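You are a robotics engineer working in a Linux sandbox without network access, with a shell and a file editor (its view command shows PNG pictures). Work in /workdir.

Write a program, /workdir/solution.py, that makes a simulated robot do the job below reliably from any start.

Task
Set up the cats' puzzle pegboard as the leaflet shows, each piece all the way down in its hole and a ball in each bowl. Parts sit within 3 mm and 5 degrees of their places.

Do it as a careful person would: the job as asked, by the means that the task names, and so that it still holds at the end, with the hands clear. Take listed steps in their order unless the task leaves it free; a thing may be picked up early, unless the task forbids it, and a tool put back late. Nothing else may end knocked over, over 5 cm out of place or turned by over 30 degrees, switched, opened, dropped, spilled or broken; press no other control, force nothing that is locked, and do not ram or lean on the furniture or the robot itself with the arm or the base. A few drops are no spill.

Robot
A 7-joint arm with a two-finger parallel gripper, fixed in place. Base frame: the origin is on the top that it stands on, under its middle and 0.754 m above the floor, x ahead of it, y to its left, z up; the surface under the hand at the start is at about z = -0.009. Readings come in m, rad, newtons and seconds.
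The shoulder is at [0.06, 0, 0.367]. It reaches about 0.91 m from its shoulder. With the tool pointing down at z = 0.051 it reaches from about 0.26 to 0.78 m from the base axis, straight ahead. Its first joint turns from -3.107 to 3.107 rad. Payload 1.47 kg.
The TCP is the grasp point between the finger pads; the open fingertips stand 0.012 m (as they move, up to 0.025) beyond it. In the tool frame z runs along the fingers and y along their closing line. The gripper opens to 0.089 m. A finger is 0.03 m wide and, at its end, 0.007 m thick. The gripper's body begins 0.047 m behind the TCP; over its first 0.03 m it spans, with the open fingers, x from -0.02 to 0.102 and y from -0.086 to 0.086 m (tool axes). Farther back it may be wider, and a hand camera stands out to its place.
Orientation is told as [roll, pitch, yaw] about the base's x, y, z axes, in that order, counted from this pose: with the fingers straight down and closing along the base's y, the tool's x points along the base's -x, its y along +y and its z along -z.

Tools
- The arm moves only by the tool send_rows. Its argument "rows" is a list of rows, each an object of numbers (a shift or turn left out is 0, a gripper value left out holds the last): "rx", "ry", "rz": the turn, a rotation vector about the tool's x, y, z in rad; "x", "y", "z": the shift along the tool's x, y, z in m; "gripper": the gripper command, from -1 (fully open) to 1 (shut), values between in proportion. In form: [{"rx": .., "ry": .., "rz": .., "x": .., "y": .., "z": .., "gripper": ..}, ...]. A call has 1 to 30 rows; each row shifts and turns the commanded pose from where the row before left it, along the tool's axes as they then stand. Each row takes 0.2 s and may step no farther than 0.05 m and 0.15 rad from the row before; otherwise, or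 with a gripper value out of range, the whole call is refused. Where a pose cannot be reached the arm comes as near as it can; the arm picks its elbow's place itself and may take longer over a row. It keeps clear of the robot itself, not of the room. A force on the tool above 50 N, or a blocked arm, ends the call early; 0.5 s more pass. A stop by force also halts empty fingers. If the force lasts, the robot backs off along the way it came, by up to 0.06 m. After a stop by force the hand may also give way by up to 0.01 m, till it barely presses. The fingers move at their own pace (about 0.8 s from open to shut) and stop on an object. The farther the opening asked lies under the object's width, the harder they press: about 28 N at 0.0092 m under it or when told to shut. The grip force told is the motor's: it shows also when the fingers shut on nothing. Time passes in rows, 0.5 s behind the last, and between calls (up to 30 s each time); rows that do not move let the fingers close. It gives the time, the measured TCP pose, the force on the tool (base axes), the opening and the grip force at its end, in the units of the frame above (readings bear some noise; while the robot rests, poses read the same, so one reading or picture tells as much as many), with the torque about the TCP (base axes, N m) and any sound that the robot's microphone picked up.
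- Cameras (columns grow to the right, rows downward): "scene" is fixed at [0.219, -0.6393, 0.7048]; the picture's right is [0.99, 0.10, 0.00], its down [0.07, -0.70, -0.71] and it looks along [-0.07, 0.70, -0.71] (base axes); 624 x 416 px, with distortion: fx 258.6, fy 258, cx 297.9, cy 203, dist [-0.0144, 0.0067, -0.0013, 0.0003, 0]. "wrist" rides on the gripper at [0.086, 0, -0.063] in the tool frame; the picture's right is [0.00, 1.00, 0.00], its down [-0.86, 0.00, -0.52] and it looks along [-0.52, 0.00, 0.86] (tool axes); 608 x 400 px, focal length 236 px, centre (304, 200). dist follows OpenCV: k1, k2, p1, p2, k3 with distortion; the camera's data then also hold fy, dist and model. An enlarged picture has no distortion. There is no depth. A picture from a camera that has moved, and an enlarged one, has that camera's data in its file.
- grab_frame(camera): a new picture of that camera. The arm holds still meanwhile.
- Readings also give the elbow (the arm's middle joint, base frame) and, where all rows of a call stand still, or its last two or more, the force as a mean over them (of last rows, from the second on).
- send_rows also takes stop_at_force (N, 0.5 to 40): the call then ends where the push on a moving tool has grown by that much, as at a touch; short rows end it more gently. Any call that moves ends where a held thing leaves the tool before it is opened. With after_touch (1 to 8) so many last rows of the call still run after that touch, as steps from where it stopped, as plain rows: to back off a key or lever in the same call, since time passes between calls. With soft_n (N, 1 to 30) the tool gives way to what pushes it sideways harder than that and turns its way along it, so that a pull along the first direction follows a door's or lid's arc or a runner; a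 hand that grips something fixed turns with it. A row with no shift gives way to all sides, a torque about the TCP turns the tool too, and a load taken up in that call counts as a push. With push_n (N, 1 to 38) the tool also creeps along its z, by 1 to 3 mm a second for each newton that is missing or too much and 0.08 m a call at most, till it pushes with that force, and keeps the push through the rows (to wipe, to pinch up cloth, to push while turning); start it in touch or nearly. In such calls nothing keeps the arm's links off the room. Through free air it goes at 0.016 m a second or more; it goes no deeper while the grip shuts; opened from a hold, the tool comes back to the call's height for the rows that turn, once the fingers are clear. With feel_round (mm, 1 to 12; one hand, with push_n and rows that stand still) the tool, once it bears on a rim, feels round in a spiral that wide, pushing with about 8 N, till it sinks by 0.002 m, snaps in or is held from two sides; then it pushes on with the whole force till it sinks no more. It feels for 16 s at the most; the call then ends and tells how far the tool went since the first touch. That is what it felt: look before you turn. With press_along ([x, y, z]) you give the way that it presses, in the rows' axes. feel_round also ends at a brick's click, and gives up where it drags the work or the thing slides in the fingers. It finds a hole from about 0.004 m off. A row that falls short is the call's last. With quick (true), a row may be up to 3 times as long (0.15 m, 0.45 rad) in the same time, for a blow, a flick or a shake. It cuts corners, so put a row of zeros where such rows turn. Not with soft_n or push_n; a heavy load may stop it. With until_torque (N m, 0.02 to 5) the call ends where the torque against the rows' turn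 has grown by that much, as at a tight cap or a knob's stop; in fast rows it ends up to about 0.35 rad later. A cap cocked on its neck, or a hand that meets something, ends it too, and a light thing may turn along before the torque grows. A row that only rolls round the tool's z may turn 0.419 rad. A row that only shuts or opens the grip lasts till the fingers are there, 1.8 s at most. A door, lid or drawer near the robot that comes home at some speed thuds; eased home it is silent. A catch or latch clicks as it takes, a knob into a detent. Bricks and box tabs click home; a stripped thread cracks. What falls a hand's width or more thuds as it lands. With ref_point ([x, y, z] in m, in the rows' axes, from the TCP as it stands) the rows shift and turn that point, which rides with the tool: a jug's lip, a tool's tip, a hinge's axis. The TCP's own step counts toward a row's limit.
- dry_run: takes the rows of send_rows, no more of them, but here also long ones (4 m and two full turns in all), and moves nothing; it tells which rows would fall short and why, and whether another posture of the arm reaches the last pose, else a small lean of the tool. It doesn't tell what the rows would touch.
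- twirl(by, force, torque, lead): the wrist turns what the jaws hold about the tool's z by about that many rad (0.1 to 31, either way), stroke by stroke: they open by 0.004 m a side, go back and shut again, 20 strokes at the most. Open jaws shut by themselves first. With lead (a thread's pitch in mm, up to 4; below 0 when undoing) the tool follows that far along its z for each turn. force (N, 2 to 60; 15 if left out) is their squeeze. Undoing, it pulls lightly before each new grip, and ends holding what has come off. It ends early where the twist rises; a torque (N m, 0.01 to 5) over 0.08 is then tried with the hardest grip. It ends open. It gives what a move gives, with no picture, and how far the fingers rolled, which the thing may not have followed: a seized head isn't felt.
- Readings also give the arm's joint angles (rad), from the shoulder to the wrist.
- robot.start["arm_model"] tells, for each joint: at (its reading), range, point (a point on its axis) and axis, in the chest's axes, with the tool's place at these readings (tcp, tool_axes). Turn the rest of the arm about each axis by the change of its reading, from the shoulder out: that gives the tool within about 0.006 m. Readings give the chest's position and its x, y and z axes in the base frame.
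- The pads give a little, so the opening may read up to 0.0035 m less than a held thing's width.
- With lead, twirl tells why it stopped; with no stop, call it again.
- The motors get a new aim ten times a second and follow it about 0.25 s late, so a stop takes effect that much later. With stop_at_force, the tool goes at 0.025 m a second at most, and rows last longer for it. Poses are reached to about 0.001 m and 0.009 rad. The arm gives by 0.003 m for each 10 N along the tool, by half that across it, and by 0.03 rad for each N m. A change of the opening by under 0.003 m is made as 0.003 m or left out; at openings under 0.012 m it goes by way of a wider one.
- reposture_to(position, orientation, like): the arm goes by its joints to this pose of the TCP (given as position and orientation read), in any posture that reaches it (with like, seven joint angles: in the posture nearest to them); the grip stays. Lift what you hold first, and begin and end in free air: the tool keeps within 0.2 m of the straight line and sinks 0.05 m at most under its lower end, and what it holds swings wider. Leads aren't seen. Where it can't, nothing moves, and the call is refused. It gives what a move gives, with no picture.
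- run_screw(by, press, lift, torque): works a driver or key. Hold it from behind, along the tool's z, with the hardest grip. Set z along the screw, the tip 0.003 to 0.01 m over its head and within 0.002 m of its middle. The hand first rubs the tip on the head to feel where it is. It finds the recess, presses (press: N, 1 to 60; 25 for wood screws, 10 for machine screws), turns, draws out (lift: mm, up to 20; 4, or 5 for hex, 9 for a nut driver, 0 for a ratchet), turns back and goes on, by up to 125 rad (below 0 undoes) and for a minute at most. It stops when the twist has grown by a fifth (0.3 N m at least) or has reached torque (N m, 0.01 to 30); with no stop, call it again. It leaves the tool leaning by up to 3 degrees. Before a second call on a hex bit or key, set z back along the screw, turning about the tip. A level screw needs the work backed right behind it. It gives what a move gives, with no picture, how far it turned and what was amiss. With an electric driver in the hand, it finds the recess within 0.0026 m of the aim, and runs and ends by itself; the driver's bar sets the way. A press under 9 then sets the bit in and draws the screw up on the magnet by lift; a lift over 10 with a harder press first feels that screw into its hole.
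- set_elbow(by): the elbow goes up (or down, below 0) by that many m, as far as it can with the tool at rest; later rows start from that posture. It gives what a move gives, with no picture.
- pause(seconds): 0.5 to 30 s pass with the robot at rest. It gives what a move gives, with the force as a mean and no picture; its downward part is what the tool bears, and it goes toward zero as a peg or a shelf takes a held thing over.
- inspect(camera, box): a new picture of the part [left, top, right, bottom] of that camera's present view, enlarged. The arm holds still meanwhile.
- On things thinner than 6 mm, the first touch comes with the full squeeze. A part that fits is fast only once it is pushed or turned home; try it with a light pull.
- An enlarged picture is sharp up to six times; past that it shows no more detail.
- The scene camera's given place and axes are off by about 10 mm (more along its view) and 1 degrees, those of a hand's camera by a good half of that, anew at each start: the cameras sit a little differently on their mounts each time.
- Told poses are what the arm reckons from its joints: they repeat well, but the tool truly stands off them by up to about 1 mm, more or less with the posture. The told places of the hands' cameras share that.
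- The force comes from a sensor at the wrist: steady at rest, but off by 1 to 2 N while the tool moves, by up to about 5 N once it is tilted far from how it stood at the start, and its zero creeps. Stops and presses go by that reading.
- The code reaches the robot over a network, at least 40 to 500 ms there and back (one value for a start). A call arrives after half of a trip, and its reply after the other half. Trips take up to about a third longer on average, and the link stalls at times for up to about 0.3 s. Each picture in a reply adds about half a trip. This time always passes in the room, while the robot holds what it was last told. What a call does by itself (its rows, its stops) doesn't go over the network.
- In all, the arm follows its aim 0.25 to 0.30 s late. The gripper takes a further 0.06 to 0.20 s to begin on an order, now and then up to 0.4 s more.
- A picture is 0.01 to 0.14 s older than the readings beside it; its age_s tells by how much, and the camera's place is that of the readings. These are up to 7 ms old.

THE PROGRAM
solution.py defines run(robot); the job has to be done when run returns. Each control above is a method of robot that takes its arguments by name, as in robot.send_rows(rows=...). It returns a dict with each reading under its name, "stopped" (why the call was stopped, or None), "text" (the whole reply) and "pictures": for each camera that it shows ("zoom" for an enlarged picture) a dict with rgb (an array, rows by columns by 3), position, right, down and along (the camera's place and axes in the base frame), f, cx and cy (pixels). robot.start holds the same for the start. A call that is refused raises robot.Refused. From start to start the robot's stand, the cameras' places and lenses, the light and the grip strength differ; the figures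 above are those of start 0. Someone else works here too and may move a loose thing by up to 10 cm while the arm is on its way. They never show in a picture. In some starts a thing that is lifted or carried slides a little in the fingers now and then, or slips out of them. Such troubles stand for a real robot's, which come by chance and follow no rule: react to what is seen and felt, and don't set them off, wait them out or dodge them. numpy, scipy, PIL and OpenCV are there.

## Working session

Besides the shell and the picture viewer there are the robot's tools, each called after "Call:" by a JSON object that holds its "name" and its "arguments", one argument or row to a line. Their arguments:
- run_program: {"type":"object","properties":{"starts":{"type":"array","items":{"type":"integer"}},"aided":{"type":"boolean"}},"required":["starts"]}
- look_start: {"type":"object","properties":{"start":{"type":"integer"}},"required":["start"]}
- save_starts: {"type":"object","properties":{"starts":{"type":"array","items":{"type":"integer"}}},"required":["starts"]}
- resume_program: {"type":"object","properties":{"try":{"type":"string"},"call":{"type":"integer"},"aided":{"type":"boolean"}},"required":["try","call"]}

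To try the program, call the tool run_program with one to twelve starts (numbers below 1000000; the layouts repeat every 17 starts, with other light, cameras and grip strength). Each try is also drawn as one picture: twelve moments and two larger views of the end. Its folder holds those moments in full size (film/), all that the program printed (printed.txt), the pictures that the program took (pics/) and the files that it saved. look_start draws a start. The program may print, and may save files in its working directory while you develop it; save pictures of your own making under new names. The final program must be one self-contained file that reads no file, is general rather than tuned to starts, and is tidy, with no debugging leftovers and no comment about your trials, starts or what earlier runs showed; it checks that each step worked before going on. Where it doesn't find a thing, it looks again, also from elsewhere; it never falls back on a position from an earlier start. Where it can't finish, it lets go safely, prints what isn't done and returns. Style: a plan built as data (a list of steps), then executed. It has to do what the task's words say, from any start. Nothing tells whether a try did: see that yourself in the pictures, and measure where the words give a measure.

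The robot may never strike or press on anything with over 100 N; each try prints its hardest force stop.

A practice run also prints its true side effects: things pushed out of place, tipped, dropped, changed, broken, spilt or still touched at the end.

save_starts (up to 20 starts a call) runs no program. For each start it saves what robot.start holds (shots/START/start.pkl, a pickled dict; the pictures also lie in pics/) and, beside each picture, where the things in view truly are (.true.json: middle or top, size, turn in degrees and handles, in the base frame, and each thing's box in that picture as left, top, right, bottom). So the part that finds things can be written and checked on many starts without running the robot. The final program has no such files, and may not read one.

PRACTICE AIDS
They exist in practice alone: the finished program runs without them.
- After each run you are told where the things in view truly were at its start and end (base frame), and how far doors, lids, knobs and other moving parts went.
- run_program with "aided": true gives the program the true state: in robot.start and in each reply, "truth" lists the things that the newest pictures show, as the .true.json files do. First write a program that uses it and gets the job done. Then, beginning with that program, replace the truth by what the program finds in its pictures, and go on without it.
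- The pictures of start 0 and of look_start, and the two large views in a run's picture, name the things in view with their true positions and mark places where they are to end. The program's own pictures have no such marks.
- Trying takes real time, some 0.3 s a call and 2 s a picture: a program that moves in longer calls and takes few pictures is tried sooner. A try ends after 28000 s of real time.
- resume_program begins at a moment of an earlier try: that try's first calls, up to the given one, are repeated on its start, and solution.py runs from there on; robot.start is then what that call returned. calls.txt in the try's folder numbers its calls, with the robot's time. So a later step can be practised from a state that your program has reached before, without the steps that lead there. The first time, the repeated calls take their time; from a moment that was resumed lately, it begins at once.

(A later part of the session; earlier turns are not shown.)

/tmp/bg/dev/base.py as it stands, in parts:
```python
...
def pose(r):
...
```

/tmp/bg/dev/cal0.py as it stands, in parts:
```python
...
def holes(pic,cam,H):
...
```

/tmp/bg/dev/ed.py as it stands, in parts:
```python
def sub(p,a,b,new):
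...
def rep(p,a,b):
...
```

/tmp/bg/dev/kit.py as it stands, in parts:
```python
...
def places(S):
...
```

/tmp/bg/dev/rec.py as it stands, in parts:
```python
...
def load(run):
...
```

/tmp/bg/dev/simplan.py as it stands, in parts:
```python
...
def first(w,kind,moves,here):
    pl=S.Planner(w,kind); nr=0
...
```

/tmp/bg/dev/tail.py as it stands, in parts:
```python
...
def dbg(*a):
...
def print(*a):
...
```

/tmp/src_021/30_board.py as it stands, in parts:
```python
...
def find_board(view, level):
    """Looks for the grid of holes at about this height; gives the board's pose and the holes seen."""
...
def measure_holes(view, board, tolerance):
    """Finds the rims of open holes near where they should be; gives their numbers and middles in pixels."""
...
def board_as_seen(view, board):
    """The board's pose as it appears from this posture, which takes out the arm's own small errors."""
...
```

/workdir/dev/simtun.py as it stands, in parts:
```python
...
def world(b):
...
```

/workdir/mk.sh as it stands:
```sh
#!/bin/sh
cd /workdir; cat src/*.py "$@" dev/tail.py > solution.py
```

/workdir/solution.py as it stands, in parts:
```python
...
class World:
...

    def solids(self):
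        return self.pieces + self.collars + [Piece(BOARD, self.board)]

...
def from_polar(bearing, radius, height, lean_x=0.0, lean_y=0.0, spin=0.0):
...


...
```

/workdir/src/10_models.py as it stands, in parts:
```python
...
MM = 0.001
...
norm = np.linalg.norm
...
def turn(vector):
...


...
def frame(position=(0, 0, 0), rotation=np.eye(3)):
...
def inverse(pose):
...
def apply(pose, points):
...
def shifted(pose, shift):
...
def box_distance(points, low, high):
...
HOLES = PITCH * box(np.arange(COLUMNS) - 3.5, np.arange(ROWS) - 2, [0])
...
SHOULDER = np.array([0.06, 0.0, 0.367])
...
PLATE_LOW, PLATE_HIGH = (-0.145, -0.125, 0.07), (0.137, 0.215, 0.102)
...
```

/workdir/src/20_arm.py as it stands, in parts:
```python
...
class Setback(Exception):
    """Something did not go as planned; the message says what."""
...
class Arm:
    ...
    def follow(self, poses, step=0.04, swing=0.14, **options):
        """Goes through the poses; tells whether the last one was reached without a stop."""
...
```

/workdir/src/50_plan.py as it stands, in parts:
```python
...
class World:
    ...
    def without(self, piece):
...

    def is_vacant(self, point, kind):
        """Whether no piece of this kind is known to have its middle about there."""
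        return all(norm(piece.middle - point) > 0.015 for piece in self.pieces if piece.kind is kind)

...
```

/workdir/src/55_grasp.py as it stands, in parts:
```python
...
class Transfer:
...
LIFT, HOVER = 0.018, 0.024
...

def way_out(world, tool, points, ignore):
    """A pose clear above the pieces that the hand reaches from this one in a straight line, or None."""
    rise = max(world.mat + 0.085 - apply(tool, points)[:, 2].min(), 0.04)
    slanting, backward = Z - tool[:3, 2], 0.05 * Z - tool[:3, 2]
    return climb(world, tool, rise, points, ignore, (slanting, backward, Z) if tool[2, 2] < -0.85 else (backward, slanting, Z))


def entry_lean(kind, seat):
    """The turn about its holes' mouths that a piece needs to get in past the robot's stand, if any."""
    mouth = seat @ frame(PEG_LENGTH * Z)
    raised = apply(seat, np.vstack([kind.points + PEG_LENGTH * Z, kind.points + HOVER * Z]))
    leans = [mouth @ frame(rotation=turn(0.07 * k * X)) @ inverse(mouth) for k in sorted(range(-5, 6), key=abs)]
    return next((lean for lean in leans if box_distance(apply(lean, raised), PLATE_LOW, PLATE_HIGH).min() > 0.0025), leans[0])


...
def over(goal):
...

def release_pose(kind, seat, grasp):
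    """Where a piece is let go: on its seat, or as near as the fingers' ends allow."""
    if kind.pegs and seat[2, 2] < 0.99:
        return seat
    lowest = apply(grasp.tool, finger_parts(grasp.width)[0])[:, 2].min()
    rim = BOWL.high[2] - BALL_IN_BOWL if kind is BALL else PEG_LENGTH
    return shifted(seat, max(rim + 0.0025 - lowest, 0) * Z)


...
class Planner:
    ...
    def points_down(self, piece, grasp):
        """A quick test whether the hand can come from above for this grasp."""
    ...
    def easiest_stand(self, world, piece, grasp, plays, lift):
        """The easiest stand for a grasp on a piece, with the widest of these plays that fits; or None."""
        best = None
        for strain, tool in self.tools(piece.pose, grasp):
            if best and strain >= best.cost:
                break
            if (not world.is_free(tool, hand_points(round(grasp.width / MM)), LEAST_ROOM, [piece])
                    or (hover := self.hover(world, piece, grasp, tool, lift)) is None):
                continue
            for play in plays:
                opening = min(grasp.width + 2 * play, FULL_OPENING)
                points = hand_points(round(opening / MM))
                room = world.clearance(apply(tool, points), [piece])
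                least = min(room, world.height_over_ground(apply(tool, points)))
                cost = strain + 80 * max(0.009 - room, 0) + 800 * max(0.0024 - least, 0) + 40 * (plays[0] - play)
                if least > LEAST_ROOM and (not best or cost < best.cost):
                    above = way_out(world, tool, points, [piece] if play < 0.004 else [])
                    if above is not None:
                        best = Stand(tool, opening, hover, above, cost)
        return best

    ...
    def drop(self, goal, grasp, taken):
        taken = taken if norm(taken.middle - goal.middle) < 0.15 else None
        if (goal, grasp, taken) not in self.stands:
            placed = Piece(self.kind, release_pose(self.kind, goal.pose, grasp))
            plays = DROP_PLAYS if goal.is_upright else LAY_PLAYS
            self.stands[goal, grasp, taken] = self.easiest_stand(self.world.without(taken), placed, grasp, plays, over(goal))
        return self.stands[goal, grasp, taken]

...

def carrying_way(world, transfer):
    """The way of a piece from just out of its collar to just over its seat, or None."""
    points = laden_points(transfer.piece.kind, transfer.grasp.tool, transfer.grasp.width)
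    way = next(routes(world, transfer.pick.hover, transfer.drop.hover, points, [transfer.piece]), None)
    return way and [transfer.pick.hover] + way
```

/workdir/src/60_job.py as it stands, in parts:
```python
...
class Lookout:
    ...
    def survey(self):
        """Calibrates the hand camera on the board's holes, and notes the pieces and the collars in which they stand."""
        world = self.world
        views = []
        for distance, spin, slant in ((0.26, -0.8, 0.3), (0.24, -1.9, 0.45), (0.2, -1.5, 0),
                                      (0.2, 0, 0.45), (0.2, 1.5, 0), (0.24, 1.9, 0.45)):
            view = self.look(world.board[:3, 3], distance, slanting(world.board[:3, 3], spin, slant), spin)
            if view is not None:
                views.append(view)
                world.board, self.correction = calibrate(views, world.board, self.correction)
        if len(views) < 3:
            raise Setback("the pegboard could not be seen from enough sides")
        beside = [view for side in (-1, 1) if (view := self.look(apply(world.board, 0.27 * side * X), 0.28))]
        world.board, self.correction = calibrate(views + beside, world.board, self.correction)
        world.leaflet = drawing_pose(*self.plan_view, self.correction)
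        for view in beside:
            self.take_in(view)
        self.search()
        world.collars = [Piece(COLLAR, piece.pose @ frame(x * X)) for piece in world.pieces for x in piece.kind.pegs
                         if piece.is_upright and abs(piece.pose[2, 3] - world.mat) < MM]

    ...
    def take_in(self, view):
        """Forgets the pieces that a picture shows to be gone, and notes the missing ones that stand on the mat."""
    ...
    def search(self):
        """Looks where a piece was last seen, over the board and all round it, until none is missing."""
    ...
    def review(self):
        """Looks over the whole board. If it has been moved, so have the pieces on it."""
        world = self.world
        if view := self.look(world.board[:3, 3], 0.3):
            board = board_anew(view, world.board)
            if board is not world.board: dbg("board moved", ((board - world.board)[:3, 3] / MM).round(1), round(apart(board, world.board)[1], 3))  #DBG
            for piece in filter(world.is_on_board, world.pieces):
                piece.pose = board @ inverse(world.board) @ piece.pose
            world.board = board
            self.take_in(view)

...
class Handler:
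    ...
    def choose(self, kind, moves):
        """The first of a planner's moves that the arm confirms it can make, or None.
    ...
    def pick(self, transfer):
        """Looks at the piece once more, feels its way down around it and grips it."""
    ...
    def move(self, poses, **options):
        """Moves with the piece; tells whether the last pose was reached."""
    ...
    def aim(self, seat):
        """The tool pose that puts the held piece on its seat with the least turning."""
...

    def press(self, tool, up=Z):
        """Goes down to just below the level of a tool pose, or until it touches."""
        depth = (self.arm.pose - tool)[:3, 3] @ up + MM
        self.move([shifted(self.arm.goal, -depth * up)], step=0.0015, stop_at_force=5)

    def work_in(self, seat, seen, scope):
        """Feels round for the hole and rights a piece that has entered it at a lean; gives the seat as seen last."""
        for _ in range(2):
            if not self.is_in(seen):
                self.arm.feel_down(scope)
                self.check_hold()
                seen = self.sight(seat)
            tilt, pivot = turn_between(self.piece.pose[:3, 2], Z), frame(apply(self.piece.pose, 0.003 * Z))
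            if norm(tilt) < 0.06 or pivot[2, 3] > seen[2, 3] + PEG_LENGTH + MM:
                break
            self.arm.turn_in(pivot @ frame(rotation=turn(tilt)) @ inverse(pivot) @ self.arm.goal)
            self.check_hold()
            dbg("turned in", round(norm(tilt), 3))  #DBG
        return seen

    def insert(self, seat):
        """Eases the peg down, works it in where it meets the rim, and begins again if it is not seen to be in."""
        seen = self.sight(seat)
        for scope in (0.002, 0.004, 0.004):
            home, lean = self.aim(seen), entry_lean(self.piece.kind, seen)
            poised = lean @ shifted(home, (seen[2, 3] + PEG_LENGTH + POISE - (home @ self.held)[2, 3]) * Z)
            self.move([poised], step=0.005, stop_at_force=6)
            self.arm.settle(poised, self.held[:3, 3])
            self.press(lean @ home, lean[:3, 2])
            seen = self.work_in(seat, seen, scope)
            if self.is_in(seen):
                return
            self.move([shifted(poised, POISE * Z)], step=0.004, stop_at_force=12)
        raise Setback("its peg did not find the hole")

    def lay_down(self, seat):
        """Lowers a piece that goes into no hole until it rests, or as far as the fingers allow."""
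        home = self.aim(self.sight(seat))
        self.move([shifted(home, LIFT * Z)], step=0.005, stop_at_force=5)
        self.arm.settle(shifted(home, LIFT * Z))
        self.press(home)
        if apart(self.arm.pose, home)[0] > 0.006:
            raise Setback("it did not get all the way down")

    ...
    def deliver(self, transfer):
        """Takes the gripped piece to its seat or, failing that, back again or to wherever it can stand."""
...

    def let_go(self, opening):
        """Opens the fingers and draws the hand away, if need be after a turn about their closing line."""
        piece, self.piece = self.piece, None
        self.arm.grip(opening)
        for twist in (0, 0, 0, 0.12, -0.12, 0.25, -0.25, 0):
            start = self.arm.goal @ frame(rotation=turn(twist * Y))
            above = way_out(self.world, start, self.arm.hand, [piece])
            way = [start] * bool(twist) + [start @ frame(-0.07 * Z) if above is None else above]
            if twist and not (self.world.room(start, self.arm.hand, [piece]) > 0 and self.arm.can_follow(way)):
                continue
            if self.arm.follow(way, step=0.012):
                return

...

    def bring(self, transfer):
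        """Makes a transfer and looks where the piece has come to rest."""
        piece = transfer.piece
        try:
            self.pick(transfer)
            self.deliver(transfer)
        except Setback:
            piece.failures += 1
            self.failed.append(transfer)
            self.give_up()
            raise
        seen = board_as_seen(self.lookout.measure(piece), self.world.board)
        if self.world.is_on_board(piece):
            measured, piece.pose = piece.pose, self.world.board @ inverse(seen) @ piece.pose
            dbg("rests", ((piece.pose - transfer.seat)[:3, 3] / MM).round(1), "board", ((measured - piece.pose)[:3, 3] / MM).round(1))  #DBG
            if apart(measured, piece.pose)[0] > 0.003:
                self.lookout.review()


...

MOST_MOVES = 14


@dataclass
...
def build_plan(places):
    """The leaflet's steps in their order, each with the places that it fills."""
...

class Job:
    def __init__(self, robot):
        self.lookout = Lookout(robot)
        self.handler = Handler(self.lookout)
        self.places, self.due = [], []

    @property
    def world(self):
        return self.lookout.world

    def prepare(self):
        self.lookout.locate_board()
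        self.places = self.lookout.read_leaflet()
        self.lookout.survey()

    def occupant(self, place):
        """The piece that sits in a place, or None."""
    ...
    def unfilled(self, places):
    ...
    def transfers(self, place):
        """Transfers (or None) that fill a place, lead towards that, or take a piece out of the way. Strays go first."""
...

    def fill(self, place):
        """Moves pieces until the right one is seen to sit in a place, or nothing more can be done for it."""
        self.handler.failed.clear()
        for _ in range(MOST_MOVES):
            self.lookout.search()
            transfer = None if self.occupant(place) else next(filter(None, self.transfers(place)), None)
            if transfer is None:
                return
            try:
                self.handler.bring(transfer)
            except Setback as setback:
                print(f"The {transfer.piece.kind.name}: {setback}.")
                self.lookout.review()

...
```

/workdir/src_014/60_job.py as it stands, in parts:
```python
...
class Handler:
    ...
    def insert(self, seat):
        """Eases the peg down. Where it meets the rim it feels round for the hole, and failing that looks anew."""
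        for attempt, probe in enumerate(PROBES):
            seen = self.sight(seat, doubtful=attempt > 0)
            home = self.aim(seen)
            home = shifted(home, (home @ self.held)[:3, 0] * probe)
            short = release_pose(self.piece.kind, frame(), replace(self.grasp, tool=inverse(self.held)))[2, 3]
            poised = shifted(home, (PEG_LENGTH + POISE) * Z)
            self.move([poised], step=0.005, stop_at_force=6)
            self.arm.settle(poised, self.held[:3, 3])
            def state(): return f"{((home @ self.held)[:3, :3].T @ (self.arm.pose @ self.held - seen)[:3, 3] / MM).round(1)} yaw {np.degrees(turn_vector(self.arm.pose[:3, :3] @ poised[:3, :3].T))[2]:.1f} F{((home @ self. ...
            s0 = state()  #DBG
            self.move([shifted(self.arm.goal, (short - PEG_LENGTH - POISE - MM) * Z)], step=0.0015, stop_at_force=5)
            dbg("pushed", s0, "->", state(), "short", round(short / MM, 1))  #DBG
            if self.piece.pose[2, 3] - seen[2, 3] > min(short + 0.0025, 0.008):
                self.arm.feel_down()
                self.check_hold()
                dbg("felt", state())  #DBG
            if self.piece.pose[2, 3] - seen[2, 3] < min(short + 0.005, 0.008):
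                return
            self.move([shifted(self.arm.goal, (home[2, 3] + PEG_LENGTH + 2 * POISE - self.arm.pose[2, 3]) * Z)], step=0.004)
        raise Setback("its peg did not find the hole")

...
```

```bash
cd /workdir && kill -- -$(cat /tmp/bash_jobs.1000/e500aa9f0efd/pid) 2>/dev/null; tail -n 7 /tmp/bash_jobs.1000/e500aa9f0efd/stdout; sed -n 95,225p src/30_board.py; cat dev/ed.py; cat dev/simdrop.py; cat dev/e9.py
```

```text
15 [-0.135  0.281] -2.45 1.1+0.0+0.2@20 lean0.14 | 0.7+0.0+0.5@20 lean0.14 | 0.7+0.0+0.5@20 lean0.14
66 [-0.435  0.281] -2.45 0.0+0.0+0.0@0 lean0.00 | 0.0+0.0+0.0@0 lean0.00 | 0.0+0.0+0.0@0 lean0.00
185 [-0.485  0.232] 3.05 0.0+0.0+0.0@0 lean0.00 | 0.0+0.0+0.0@0 lean0.00 | 0.0+0.0+0.0@0 lean0.00
1018 [-0.035  0.281] -1.67 0.3+0.0+0.8@10 lean0.00 | 0.3+0.0+0.5@10 lean0.00 | 0.4+0.0+0.2@20 lean0.00
16 [-0.438  0.271] 2.6 0.0+0.0+0.0@0 lean0.00 | 0.0+0.0+0.0@0 lean0.00 | 0.0+0.0+0.0@0 lean0.00
203 [-0.038  0.271] -2.11 0.5+0.0+0.0@10 lean0.28 | 0.4+0.0+0.0@20 lean0.28 | 0.4+0.0+0.1@10 lean0.35
356 [-0.488  0.222] 2.6 0.0+0.0+0.0@0 lean0.00 | 0.0+0.0+0.0@0 lean0.00 | 0.0+0.0+0.0@0 lean0.00

def disc(radius):
    return cv2.getStructuringElement(cv2.MORPH_ELLIPSE, (2 * int(radius) + 1,) * 2)


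def grown(mask, radius):
    return cv2.dilate(mask.astype(np.uint8), disc(radius)) > 0


def dark_spots(rgb, radius):
    """Middles of dark spots on a bright ground, up to about this radius in pixels."""
    grey = cv2.GaussianBlur(rgb[..., 1].astype(np.float32), (0, 0), 0.6)
    ground = cv2.morphologyEx(grey, cv2.MORPH_CLOSE, disc(radius))
    dark = (grey < 0.72 * ground) & (ground > 0.45 * np.percentile(grey, 98))
    _, _, stats, middles = cv2.connectedComponentsWithStats(dark.astype(np.uint8))
    width, height, area = stats[1:, 2:].T
    return middles[1:][(area >= 3) & (np.maximum(width, height) < 3 * radius) & (area > 0.4 * width * height)]


# ---------------------------------------------------------------- the board

def find_board(view, level):
    """Looks for the grid of holes at about this height; gives the board's pose and the holes seen."""
    spots = view.on_level(dark_spots(view.rgb, 2 + 0.009 * view.f / (view.pose[2, 3] - level)), level)[:, :2]
    spots = spots[norm(spots, axis=1) < 1.1]
    best, most = None, 0
    for spot in spots:
        offsets = spots - spot
        neighbours = offsets[abs(norm(offsets, axis=1) - PITCH) < 0.15 * PITCH]
        heading = np.exp(4j * np.arctan2(neighbours[:, 1], neighbours[:, 0])).sum()
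        if abs(heading) < 2.7:
            continue
        cells = offsets @ turn(np.angle(heading) / 4 * Z)[:2, :2] / norm(neighbours, axis=1).mean()
        for extent in (2.5, 4.5, 7.5, 7.5):
            on_grid = (norm(cells - np.round(cells), axis=1) < 0.17) & (abs(cells).max(axis=1) < extent)
            terms = np.c_[offsets, np.ones(len(spots))]
            cells = terms @ np.linalg.lstsq(terms[on_grid], np.round(cells[on_grid]), rcond=None)[0]
        if on_grid.sum() <= most:
            continue
        for grid in (np.round(cells[on_grid]), np.round(cells[on_grid]) @ [[0, 1], [-1, 0]]):
            for corner in itertools.product(range(1 - COLUMNS, 1), range(1 - ROWS, 1)):
                inside = np.all((grid >= corner) & (grid < np.add(corner, (COLUMNS, ROWS))), axis=1)
                count = len(np.unique(grid[inside] @ (ROWS, 1)))
                if count > most:
                    most, best = count, ((grid[inside] - corner - (3.5, 2)) * PITCH, spots[on_grid][inside])
    if most < 14:
        return None, 0
    model, seen = (points @ (1, 1j) for points in best)
    yaw = np.angle(np.sum((seen - seen.mean()) * np.conj(model - model.mean())))
    middle = seen.mean() - model.mean() * np.exp(1j * yaw)

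    def purple(pose):
        band = box(np.linspace(-0.16, 0.16, 40), STRIPE_Y + np.linspace(-0.05, 0.01, 13), [0])
        _, green, blue = view.colours_at(apply(pose, band)).T / board_colour(view, pose)[:, None]
        return np.sum((blue > 1.35 * green) & (blue > 0.25))

    return max((frame((middle.real, middle.imag, level), turn(a * Z)) for a in (yaw, yaw + np.pi)), key=purple), most


def board_colour(view, board):
    points = apply(board, HOLES + (PITCH / 2, PITCH / 2, 0))
    return np.maximum(np.median(view.colours_at(points[view.contains(view.project(points))]), axis=0), 1)


def measure_holes(view, board, tolerance):
    """Finds the rims of open holes near where they should be; gives their numbers and middles in pixels."""
    light = cv2.GaussianBlur((view.rgb.astype(np.float32) / 255).mean(axis=2) ** 1.5, (0, 0), 0.6)
    radius = 2 + 0.008 * view.f / max(view.pose[2, 3] - board[2, 3], 0.035)
    spots = view.on_level(dark_spots(view.rgb, radius), board[2, 3])
    angles, radii = np.arange(32) * np.pi / 16, np.arange(0.0025, 0.008, 0.0001)
    spokes = np.c_[np.cos(angles), np.sin(angles), np.zeros(32)]
    numbers, pixels = [], []
    for number, hole in enumerate(apply(board, HOLES) if len(spots) else []):
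        middle = spots[np.argmin(norm(spots - hole, axis=1))].copy()
        if norm(middle - hole) > tolerance:
            continue
        for _ in range(3):
            rays = view.project(middle + spokes[:, None] * radii[:, None])
            rise = np.maximum(np.diff(sample(light, rays), axis=1), 0)
            weight = np.maximum(rise - 0.5 * rise.max(axis=1, keepdims=True), 0) + 1e-9
            rim = weight @ (radii[1:] + radii[:-1]) / 2 / weight.sum(axis=1)
            circle = np.linalg.lstsq(spokes + Z, rim, rcond=None)[0]
            middle[:2] += circle[:2]
        if view.contains(rays).all() and np.std((spokes + Z) @ circle - rim) < 0.0003 and 0.004 < circle[2] < 0.006:
            numbers.append(number)
            pixels.append(view.project(middle))
    return np.array(numbers, int), np.reshape(pixels, (-1, 2))


def calibrate(views, board, correction):
    """Fits the hand camera's place and the board's pose to the holes in several views."""
    def board_at(x):
        return frame(x[6:9], turn(x[9] * Z))

    def errors(x):
        misses = [view.project(apply(board_at(x), HOLES[numbers]), nudged(view.told, x)) - pixels
                  for view, (numbers, pixels) in zip(views, holes)]
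        return np.r_[np.vstack(misses).ravel(), x[:3] / 0.01, x[3:6] / 0.02]

    x = np.r_[correction, board[:3, 3], np.arctan2(board[1, 0], board[0, 0])]
    for tolerance in (0.019, 0.004):
        for view in views:
            view.pose = nudged(view.told, x)
        holes = [measure_holes(view, board_at(x), tolerance) for view in views]
        x = least_squares(errors, x, x_scale=0.01, loss="soft_l1", f_scale=0.5).x
    for view in views:
        view.pose = nudged(view.told, x)
    dbg("calibrate", x.round(4), [len(n) for n, _ in holes], np.std(errors(x)).round(3))  #DBG
    return board_at(x), x[:6]


def board_as_seen(view, board):
    """The board's pose as it appears from this posture, which takes out the arm's own small errors."""
    numbers, pixels = measure_holes(view, board, 0.012)

    def errors(x):
        misses = view.project(apply(nudged(board, x), HOLES[numbers])) - pixels
        return np.r_[misses.ravel() / 0.3, x / (0.001, 0.001, 0.0005, 0.002, 0.002, 0.004)]

    dbg("holes", len(numbers)) if len(numbers) < 5 else 0  #DBG
    return nudged(board, least_squares(errors, np.zeros(6), x_scale=0.001, loss="soft_l1").x) if len(numbers) > 2 else board


def board_anew(view, board):
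    """The board's pose in a view of all of it: as it was, unless a shifted or a quite new one fits clearly more holes."""
    seen = board_as_seen(view, board)
    slid = frame((*seen[:2, 3], board[2, 3]), turn(np.arctan2(seen[1, 0], seen[0, 0]) * Z))
    poses = [pose for pose in (board, slid, find_board(view, board[2, 3])[0]) if pose is not None]
    return poses[np.argmax([len(measure_holes(view, pose, 0.0025)[0]) - 2.5 * doubt for doubt, pose in enumerate(poses)])]


def sub(p,a,b,new):
    s=open(p).read(); i=s.index(a); j=s.index(b,i) if b else len(s); open(p,'w').write(s[:i]+new+s[j:])
def rep(p,a,b):
    s=open(p).read(); assert s.count(a)==1,(a,s.count(a)); open(p,'w').write(s.replace(a,b))
M,A,B,P,L,W,G,J=['src/'+n+'.py' for n in '10_models 20_arm 30_board 40_pieces 45_leaflet 50_plan 55_grasp 60_job'.split()]
"""simdrop.py seed count kind-indices... : random falls, solved by the planner alone"""
import os; os.environ['OPENBLAS_NUM_THREADS']='1'
import sys,time,itertools; sys.path[:0]=['.','dev']
import solution as S, kit, numpy as np
from simplan import first
tilt=lambda p:round(float(np.degrees(np.arccos(np.clip(p[2,2],-1,1)))))
def case(seed,ks):
    rng=np.random.default_rng(seed); n=int(rng.integers(17)); w=kit.world(S,n); P=kit.places(S)
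    i=rng.choice([i for i,p in enumerate(P) if S.KINDS.index(p.kind) in ks]); loose=list(w.pieces)
    for pl in P[:i]:
        p=[p for p in loose if p.kind is pl.kind][0]; loose.remove(p); p.pose=w.board@pl.pose
    kind=P[i].kind; piece=[p for p in loose if p.kind is kind][0]; a=piece.pose[:3,3].copy(); b=(w.board@P[i].pose)[:3,3]
    while True:
        rest=kind.rests[rng.integers({0:2,1:2,2:1,3:2,4:4,5:2,6:1}[S.KINDS.index(kind)])] if kind.pegs else S.frame(.015*S.Z)
        spot=a+rng.random()*(b-a)+rng.normal(size=3)*.035; spot[2]=w.ground_under(spot)
        pose=S.frame(spot,S.turn(rng.random()*7*S.Z))@rest; pose[:2,3]+=spot[:2]-S.apply(pose,kind.middle)[:2]
        pts=S.apply(pose,kind.points)
        if w.without(piece).clearance(pts)>0 and w.height_over_ground(pts)>-.001: break
    piece.pose=pose
    return n,w,piece,P[:i]+[p for p in P[i:] if p.kind is kind]
class H:
    def choose(s,kind,moves): return first(s.w,kind,moves,S.from_polar(0,.35,.25))[0]
def solve(seed,n,w,piece,due):
    kind=piece.kind
    job=S.Job.__new__(S.Job); job.handler=job.lookout=H(); job.handler.w=job.handler.world=w; job.due=due
    out=f'{seed} L{n} {kind.name} t{tilt(piece.pose)} at {(S.apply(S.inverse(w.board),piece.middle)[:2]*1e3).round()}:'
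    for place in job.unfilled(due)+due:
      for _ in range(9):
        if job.occupant(place) or 'NONE' in out: break
        t=time.time(); tr=next(filter(None,job.transfers(place)),None)
        if tr is None: out+=f' NONE({time.time()-t:.0f}s)'; break
        tr.piece.pose=tr.seat
        what='seat' if job.occupant(place) else 'aside-'+tr.piece.kind.name[:3] if tr.piece is not piece else f'stop{tilt(tr.seat)}'
        if tr.cost>1.5 or what!='seat': out+=f' {what}({tr.cost:.1f},{180-tilt(tr.pick.tool)}/{180-tilt(tr.drop.tool)},{time.time()-t:.0f}s)'
    print('FAIL' if job.unfilled(due) else 'OK  ',out,flush=True)

if __name__=='__main__':
  for seed in eval(sys.argv[1]): solve(seed,*case(seed,list(map(int,sys.argv[2:]))))


def run(robot):
    job = Job(robot)
    job.prepare()
    step = build_plan(job.places)[0]
    job.carry_out(Step("t", step.places[:1]))
    print("done")
```

```bash
cd /workdir && rm -rf src_025 && cp -r src src_025 && python - <<'E'
exec(open('dev/ed.py').read())
# board
sub(B,'def board_anew',None,'''def slid_to(board, pose):
    """The board's pose where it has slid on the mat as near to this pose as it can."""
    return frame((*pose[:2, 3], board[2, 3]), turn(np.arctan2(pose[1, 0], pose[0, 0]) * Z))


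def drift(board, other):
    """How far the holes lie apart at most in two poses of the board."""
    return norm(apply(board, HOLES) - apply(other, HOLES), axis=1).max()


def board_anew(view, board):
    """The board's pose in a view of all of it: as it was or slid a little, unless a new one fits clearly more holes."""
    slid = slid_to(board, board_as_seen(view, board))
    old, new = slid if drift(board, slid) > 0.0012 else board, find_board(view, board[2, 3])[0]
    if new is None or len(measure_holes(view, new, 0.0025)[0]) < len(measure_holes(view, old, 0.0025)[0]) + 4:
        return old
    return slid_to(board, board_as_seen(view, new))


''')
rep(W,'''    def is_vacant(self''','''    def move_board(self, pose):
        """Notes that the board has slid to a pose, with the pieces on it."""
        board = slid_to(self.board, pose)
        for piece in filter(self.is_on_board, self.pieces):
            piece.pose = board @ inverse(self.board) @ piece.pose
        self.board = board

    def is_vacant(self''')
sub(G,'def entry_lean','def release_pose','')
rep(G,'placed, grasp, plays, over(goal))','placed, grasp, plays, frame(HOVER * Z))')
rep(G,'above = way_out(world, tool, points, [piece] if play < 0.004 else [])','above = way_out(replace(world, pieces=[*world.without(piece).pieces, piece]), tool, points)')
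rep(G,'def way_out(world, tool, points, ignore):','def way_out(world, tool, points, ignore=()):')
rep(G,'''

def carrying_way''','''
    def slides(self, piece, motion):
        """Transfers that give a piece this motion without taking it out of its holes."""
        for grasp in self.grasps:
            if pick := self.points_down(piece, grasp) and self.pick(piece, grasp, piece):
                drop = replace(pick, tool=motion @ pick.tool, hover=motion @ pick.hover, above=motion @ pick.above)
                yield Transfer(piece, motion @ piece.pose, grasp, pick, drop)


def carrying_way''')
sub(J,'''            for piece in filter(world.is_on_board, world.pieces):''','''            self.take_in(view)

    def measure''','''            world.move_board(board)
''')
sub(J,'    def press(self','    def work_in','''    def press(self, tool):
        """Goes down to just below the level of a tool pose, or until it touches."""
        depth = (self.arm.pose - tool)[2, 3] + MM
        self.move([shifted(self.arm.goal, -depth * Z)], step=0.0015, stop_at_force=5)

''')
rep(J,'''            home, lean = self.aim(seen), entry_lean(self.piece.kind, seen)
            poised = lean @ shifted(''','''            home = self.aim(seen)
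            poised = shifted(''')
rep(J,'self.press(lean @ home, lean[:3, 2])','self.press(home)')
rep(J,'''    def let_go(self''','''    def slide(self, transfer):
        """Draws the board along by the gripped piece, which sits in it."""
        start, motion = self.arm.pose, transfer.drop.tool @ inverse(transfer.pick.tool)
        self.arm.follow([motion @ self.arm.goal], step=0.004, swing=0.02, stop_at_force=20)
        dbg("slid", ((self.arm.pose - start)[:3, 3] / MM).round(1), self.arm.force, self.arm.reading["wrist_torque"], self.arm.gap)  #DBG
        self.world.move_board(self.arm.pose @ inverse(start) @ self.world.board)
        self.let_go(transfer.drop.opening)

    def let_go(self''')
sub(J,'''            above = way_out(self.world, start, self.arm.hand, [piece])''','''            if twist and not''','''            aboves = (way_out(self.world, start, self.arm.hand, ignore) for ignore in ([], [piece]))
            way = [start] * bool(twist) + [next((above for above in aboves if above is not None), start @ frame(-0.07 * Z))]
''')
rep(J,'''    def bring(self, transfer):
        """Makes a transfer and looks where the piece has come to rest."""''','''    def bring(self, transfer, convey):
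        """Grips a piece, conveys it and looks where it has come to rest."""''')
rep(J,'''            self.deliver(transfer)
''','''            convey(transfer)
''')
rep(J,'''MOST_MOVES = 14
''','''MOST_MOVES = 14
DRAW_OUT = 0.045
''')
rep(J,'''class Job:
''','''def is_cramped(board, place):
    """Whether a place lies too near the robot for the hand to work there."""
    seat = board @ place.pose
    raised = apply(seat, place.kind.points + HOVER * Z)
    return norm((seat[:3, 3] - SHOULDER)[:2]) < 0.18 or box_distance(raised, PLATE_LOW, PLATE_HIGH).min() < 0.01


def drawn_out(board):
    """The board's pose a little farther from the robot."""
    return shifted(board, DRAW_OUT * max([*board[:3, :2].T, *-board[:3, :2].T], key=board[:3, 3].dot))


def put_back(board, places):
    """The board's pose on its way back to this one, just before a piece would touch the robot's stand."""
    points = np.vstack([apply(place.pose, place.kind.points) for place in places])
    poses = (board + share * (drawn_out(board) - board) for share in np.linspace(0, 1, 90))
    return next((pose for pose in poses if box_distance(apply(pose, points), PLATE_LOW, PLATE_HIGH).min() > MM), board)


class Job:
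''')
rep(J,'''        self.places, self.due = [], []
''','''        self.places, self.due = [], []
        self.home = None
''')
rep(J,'''        self.lookout.survey()
''','''        self.lookout.survey()
        self.home = self.world.board
''')
sub(J,'''    def fill(self''','''def run(robot)''','''    def attempt(self, transfer, convey):
        """Makes a transfer; tells whether it went as planned."""
        try:
            self.handler.bring(transfer, convey)
        except Setback as setback:
            print(f"The {transfer.piece.kind.name}: {setback}.")
            return False
        return True

    def fill(self, place):
        """Moves pieces until the right one is seen to sit in a place, or nothing more can be done for it."""
        self.handler.failed.clear()
        for _ in range(MOST_MOVES):
            self.lookout.search()
            transfer = None if self.occupant(place) else next(filter(None, self.transfers(place)), None)
            if transfer is None:
                return
            if not self.attempt(transfer, self.handler.deliver):
                self.lookout.review()

    def slides(self, goal):
        """Transfers (or None) that slide the board to a pose by a seated piece on two pegs, the middlemost first."""
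        motion = goal @ inverse(self.world.board)
        for place in sorted(self.due, key=lambda place: norm(place.pose[:2, 3])):
            if handle := place.kind.is_long and self.occupant(place):
                yield self.handler.choose(place.kind, lambda planner: planner.slides(handle, motion))

    def shift_board(self, goal, tolerance):
        """Slides the board until it is seen to lie so near a pose, or nothing more can be done for that."""
        self.handler.failed.clear()
        for _ in range(3):
            transfer = next(filter(None, self.slides(goal)), None) if drift(self.world.board, goal) > tolerance else None
            if transfer is None:
                return
            self.attempt(transfer, self.handler.slide)
            self.lookout.review()
            self.lookout.search()
            dbg("board off goal", round(drift(self.world.board, goal) / MM, 1))  #DBG

    def carry_out(self, step):
        """Fills a step's places, then looks over the board and makes good what is amiss so far.

        For places right by the robot the board is drawn out, and put back afterwards.
        """
        self.due += step.places
        for _ in range(3):
            for place in sorted(self.unfilled(self.due), key=lambda place: is_cramped(self.home, place)):
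                if is_cramped(self.home, place):
                    self.shift_board(drawn_out(self.home), 0.01)
                self.fill(place)
            self.lookout.review()
            if not self.unfilled(self.due):
                self.shift_board(put_back(self.home, self.due), 0.0025)
            if not self.unfilled(self.due):
                return
        raise Setback(f"the step '{step.title}' could not be finished")


''')
E
cat > dev/e14.py <<'E'


def run(robot):
    job = Job(robot)
    job.prepare()
    job.carry_out(build_plan(job.places)[0])
    print("done")
E
./mk.sh dev/e14.py && python dev/lint.py; grep -n "drift" src/*.py | cut -c1-140; cat dev/lint.py | head -30
```

```text
undefined {} unused []
src/10_models.py:142:    Where the colour is deeper than wood, its range of hue lies higher by the drift.
src/10_models.py:148:    drift: float = 0.0
src/10_models.py:152:ORANGE, YELLOW, RED = Colour(20, 6.5, 0.42, drift=5.5), Colour(49, 11.5, 0.52), Colour(3, 10, 0.5)
src/20_arm.py:41:        """Whether the shoulder's joints have drifted far against each other."""
src/30_board.py:66:            expected = colour.hue + colour.drift * np.clip((saturation - 0.55) / 0.1, 0, 1)
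src/30_board.py:223:def drift(board, other):
src/30_board.py:231:    old, new = slid if drift(board, slid) > 0.0012 else board, find_board(view, board[2, 3])[0]
src/60_job.py:563:            transfer = next(filter(None, self.slides(goal)), None) if drift(self.world.board, goal) > tolerance else None
src/60_job.py:569:            dbg("board off goal", round(drift(self.world.board, goal) / MM, 1))  #DBG
import ast,builtins,sys
src=open(sys.argv[1] if len(sys.argv)>1 else '/workdir/solution.py').read(); t=ast.parse(src)
D=set(dir(builtins)); U={}; A=set(); F=[]
for n in ast.walk(t):
    if isinstance(n,ast.Name): (U.setdefault(n.id,n.lineno) if isinstance(n.ctx,ast.Load) else D.add(n.id))
    elif isinstance(n,(ast.FunctionDef,ast.ClassDef)): D.add(n.name); F.append(n.name)
    elif isinstance(n,ast.arg): D.add(n.arg)
    elif isinstance(n,ast.alias): D.add((n.asname or n.name).split('.')[0])
    elif isinstance(n,ast.ExceptHandler) and n.name: D.add(n.name)
    elif isinstance(n,ast.Attribute): A.add(n.attr)
print('undefined',{k:v for k,v in U.items() if k not in D},'unused',[d for d in D-set(dir(builtins)) if d not in U and d not in A and not d.startswith('_') and d!='run'])
```

```bash
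cd /workdir && python - <<'E'
exec(open('dev/ed.py').read())
rep(G,'way_out(replace(world, pieces=[*world.without(piece).pieces, piece]), tool, points)','way_out(world.including(piece), tool, points)')
rep(W,'''    def solids(self):''','''    def including(self, piece):
        return replace(self, pieces=self.without(piece).pieces + [piece])

    def solids(self):''')
import re
for p in (B,J):
    s=open(p).read(); open(p,'w').write(re.sub(r'(?<![.\w])drift\(','board_offset(',s))
E
cat > dev/simjob.py <<'E'
"""simjob.py slice z : the whole job on each known placement, by the planner alone"""
import os; os.environ['OPENBLAS_NUM_THREADS']='1'
import sys,time,pickle; sys.path[:0]=['.','dev']
import solution as S, kit, numpy as np, simtun
from simplan import first
class H:
    failed=[]; out=''; deliver='d'; slide='s'
    def choose(s,kind,moves):
        tr,nr=first(s.world,kind,moves,S.from_polar(0,.35,.25))
        if nr: s.out+=f' ref{nr}'
        return tr
    def search(s): pass
    review=search
    def bring(s,tr,how):
        if tr.cost>.9 or how=='s': s.out+=f" {'SL-'*(how=='s')}{tr.piece.kind.name[:3]}:{tr.cost:.1f}@{np.degrees(np.arccos(-tr.pick.tool[2,2]*.999999)):.0f}"
        if how=='s': s.world.move_board(tr.drop.tool@S.inverse(tr.pick.tool)@s.world.board)
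        else: tr.piece.pose=tr.seat; s.n+=1
def sim(name,b):
    t=time.time(); job=S.Job.__new__(S.Job); h=job.handler=job.lookout=H(); h.n=0; h.world=simtun.world(b); job.due=[]; job.home=b
    try:
        for step in S.build_plan(kit.places(S)): job.carry_out(step)
    except S.Setback as e: h.out+=f' FAIL {e}'
    print(name,f'{time.time()-t:.0f}s n{h.n} off{S.board_offset(b,h.world.board)*1e3:.1f}',h.out,flush=True)
if __name__=='__main__':
  for b,L in eval("pickle.load(open('tmp/variants.pkl','rb'))"+sys.argv[1]):
    b=b.copy(); b[2,3]=float(sys.argv[2]); sim(L[0][0],b)
E
./mk.sh dev/e14.py && python dev/lint.py; export OMP_NUM_THREADS=1 OPENBLAS_NUM_THREADS=1; timeout 550 python dev/simjob.py "[2:3]" 0.024 & timeout 550 python dev/simjob.py "[18:19]" 0.016; wait
```

```text
undefined {} unused []
171 14s n16 off0.0  SL-wav:0.3@0 SL-wav:0.3@0
314 20s n16 off0.0  wav:1.2@10 SL-wav:0.3@0 SL-wav:0.3@0
```

```bash
cd /workdir && mkdir -p tmp/s1 && export OMP_NUM_THREADS=1 OPENBLAS_NUM_THREADS=1; (nohup python dev/simjob.py "[:]" 0.015 > tmp/sj15.txt 2>&1 &) ; (nohup python dev/simjob.py "[:]" 0.025 > tmp/sj25.txt 2>&1 &); sleep 3; echo ok
```

```text
ok
```

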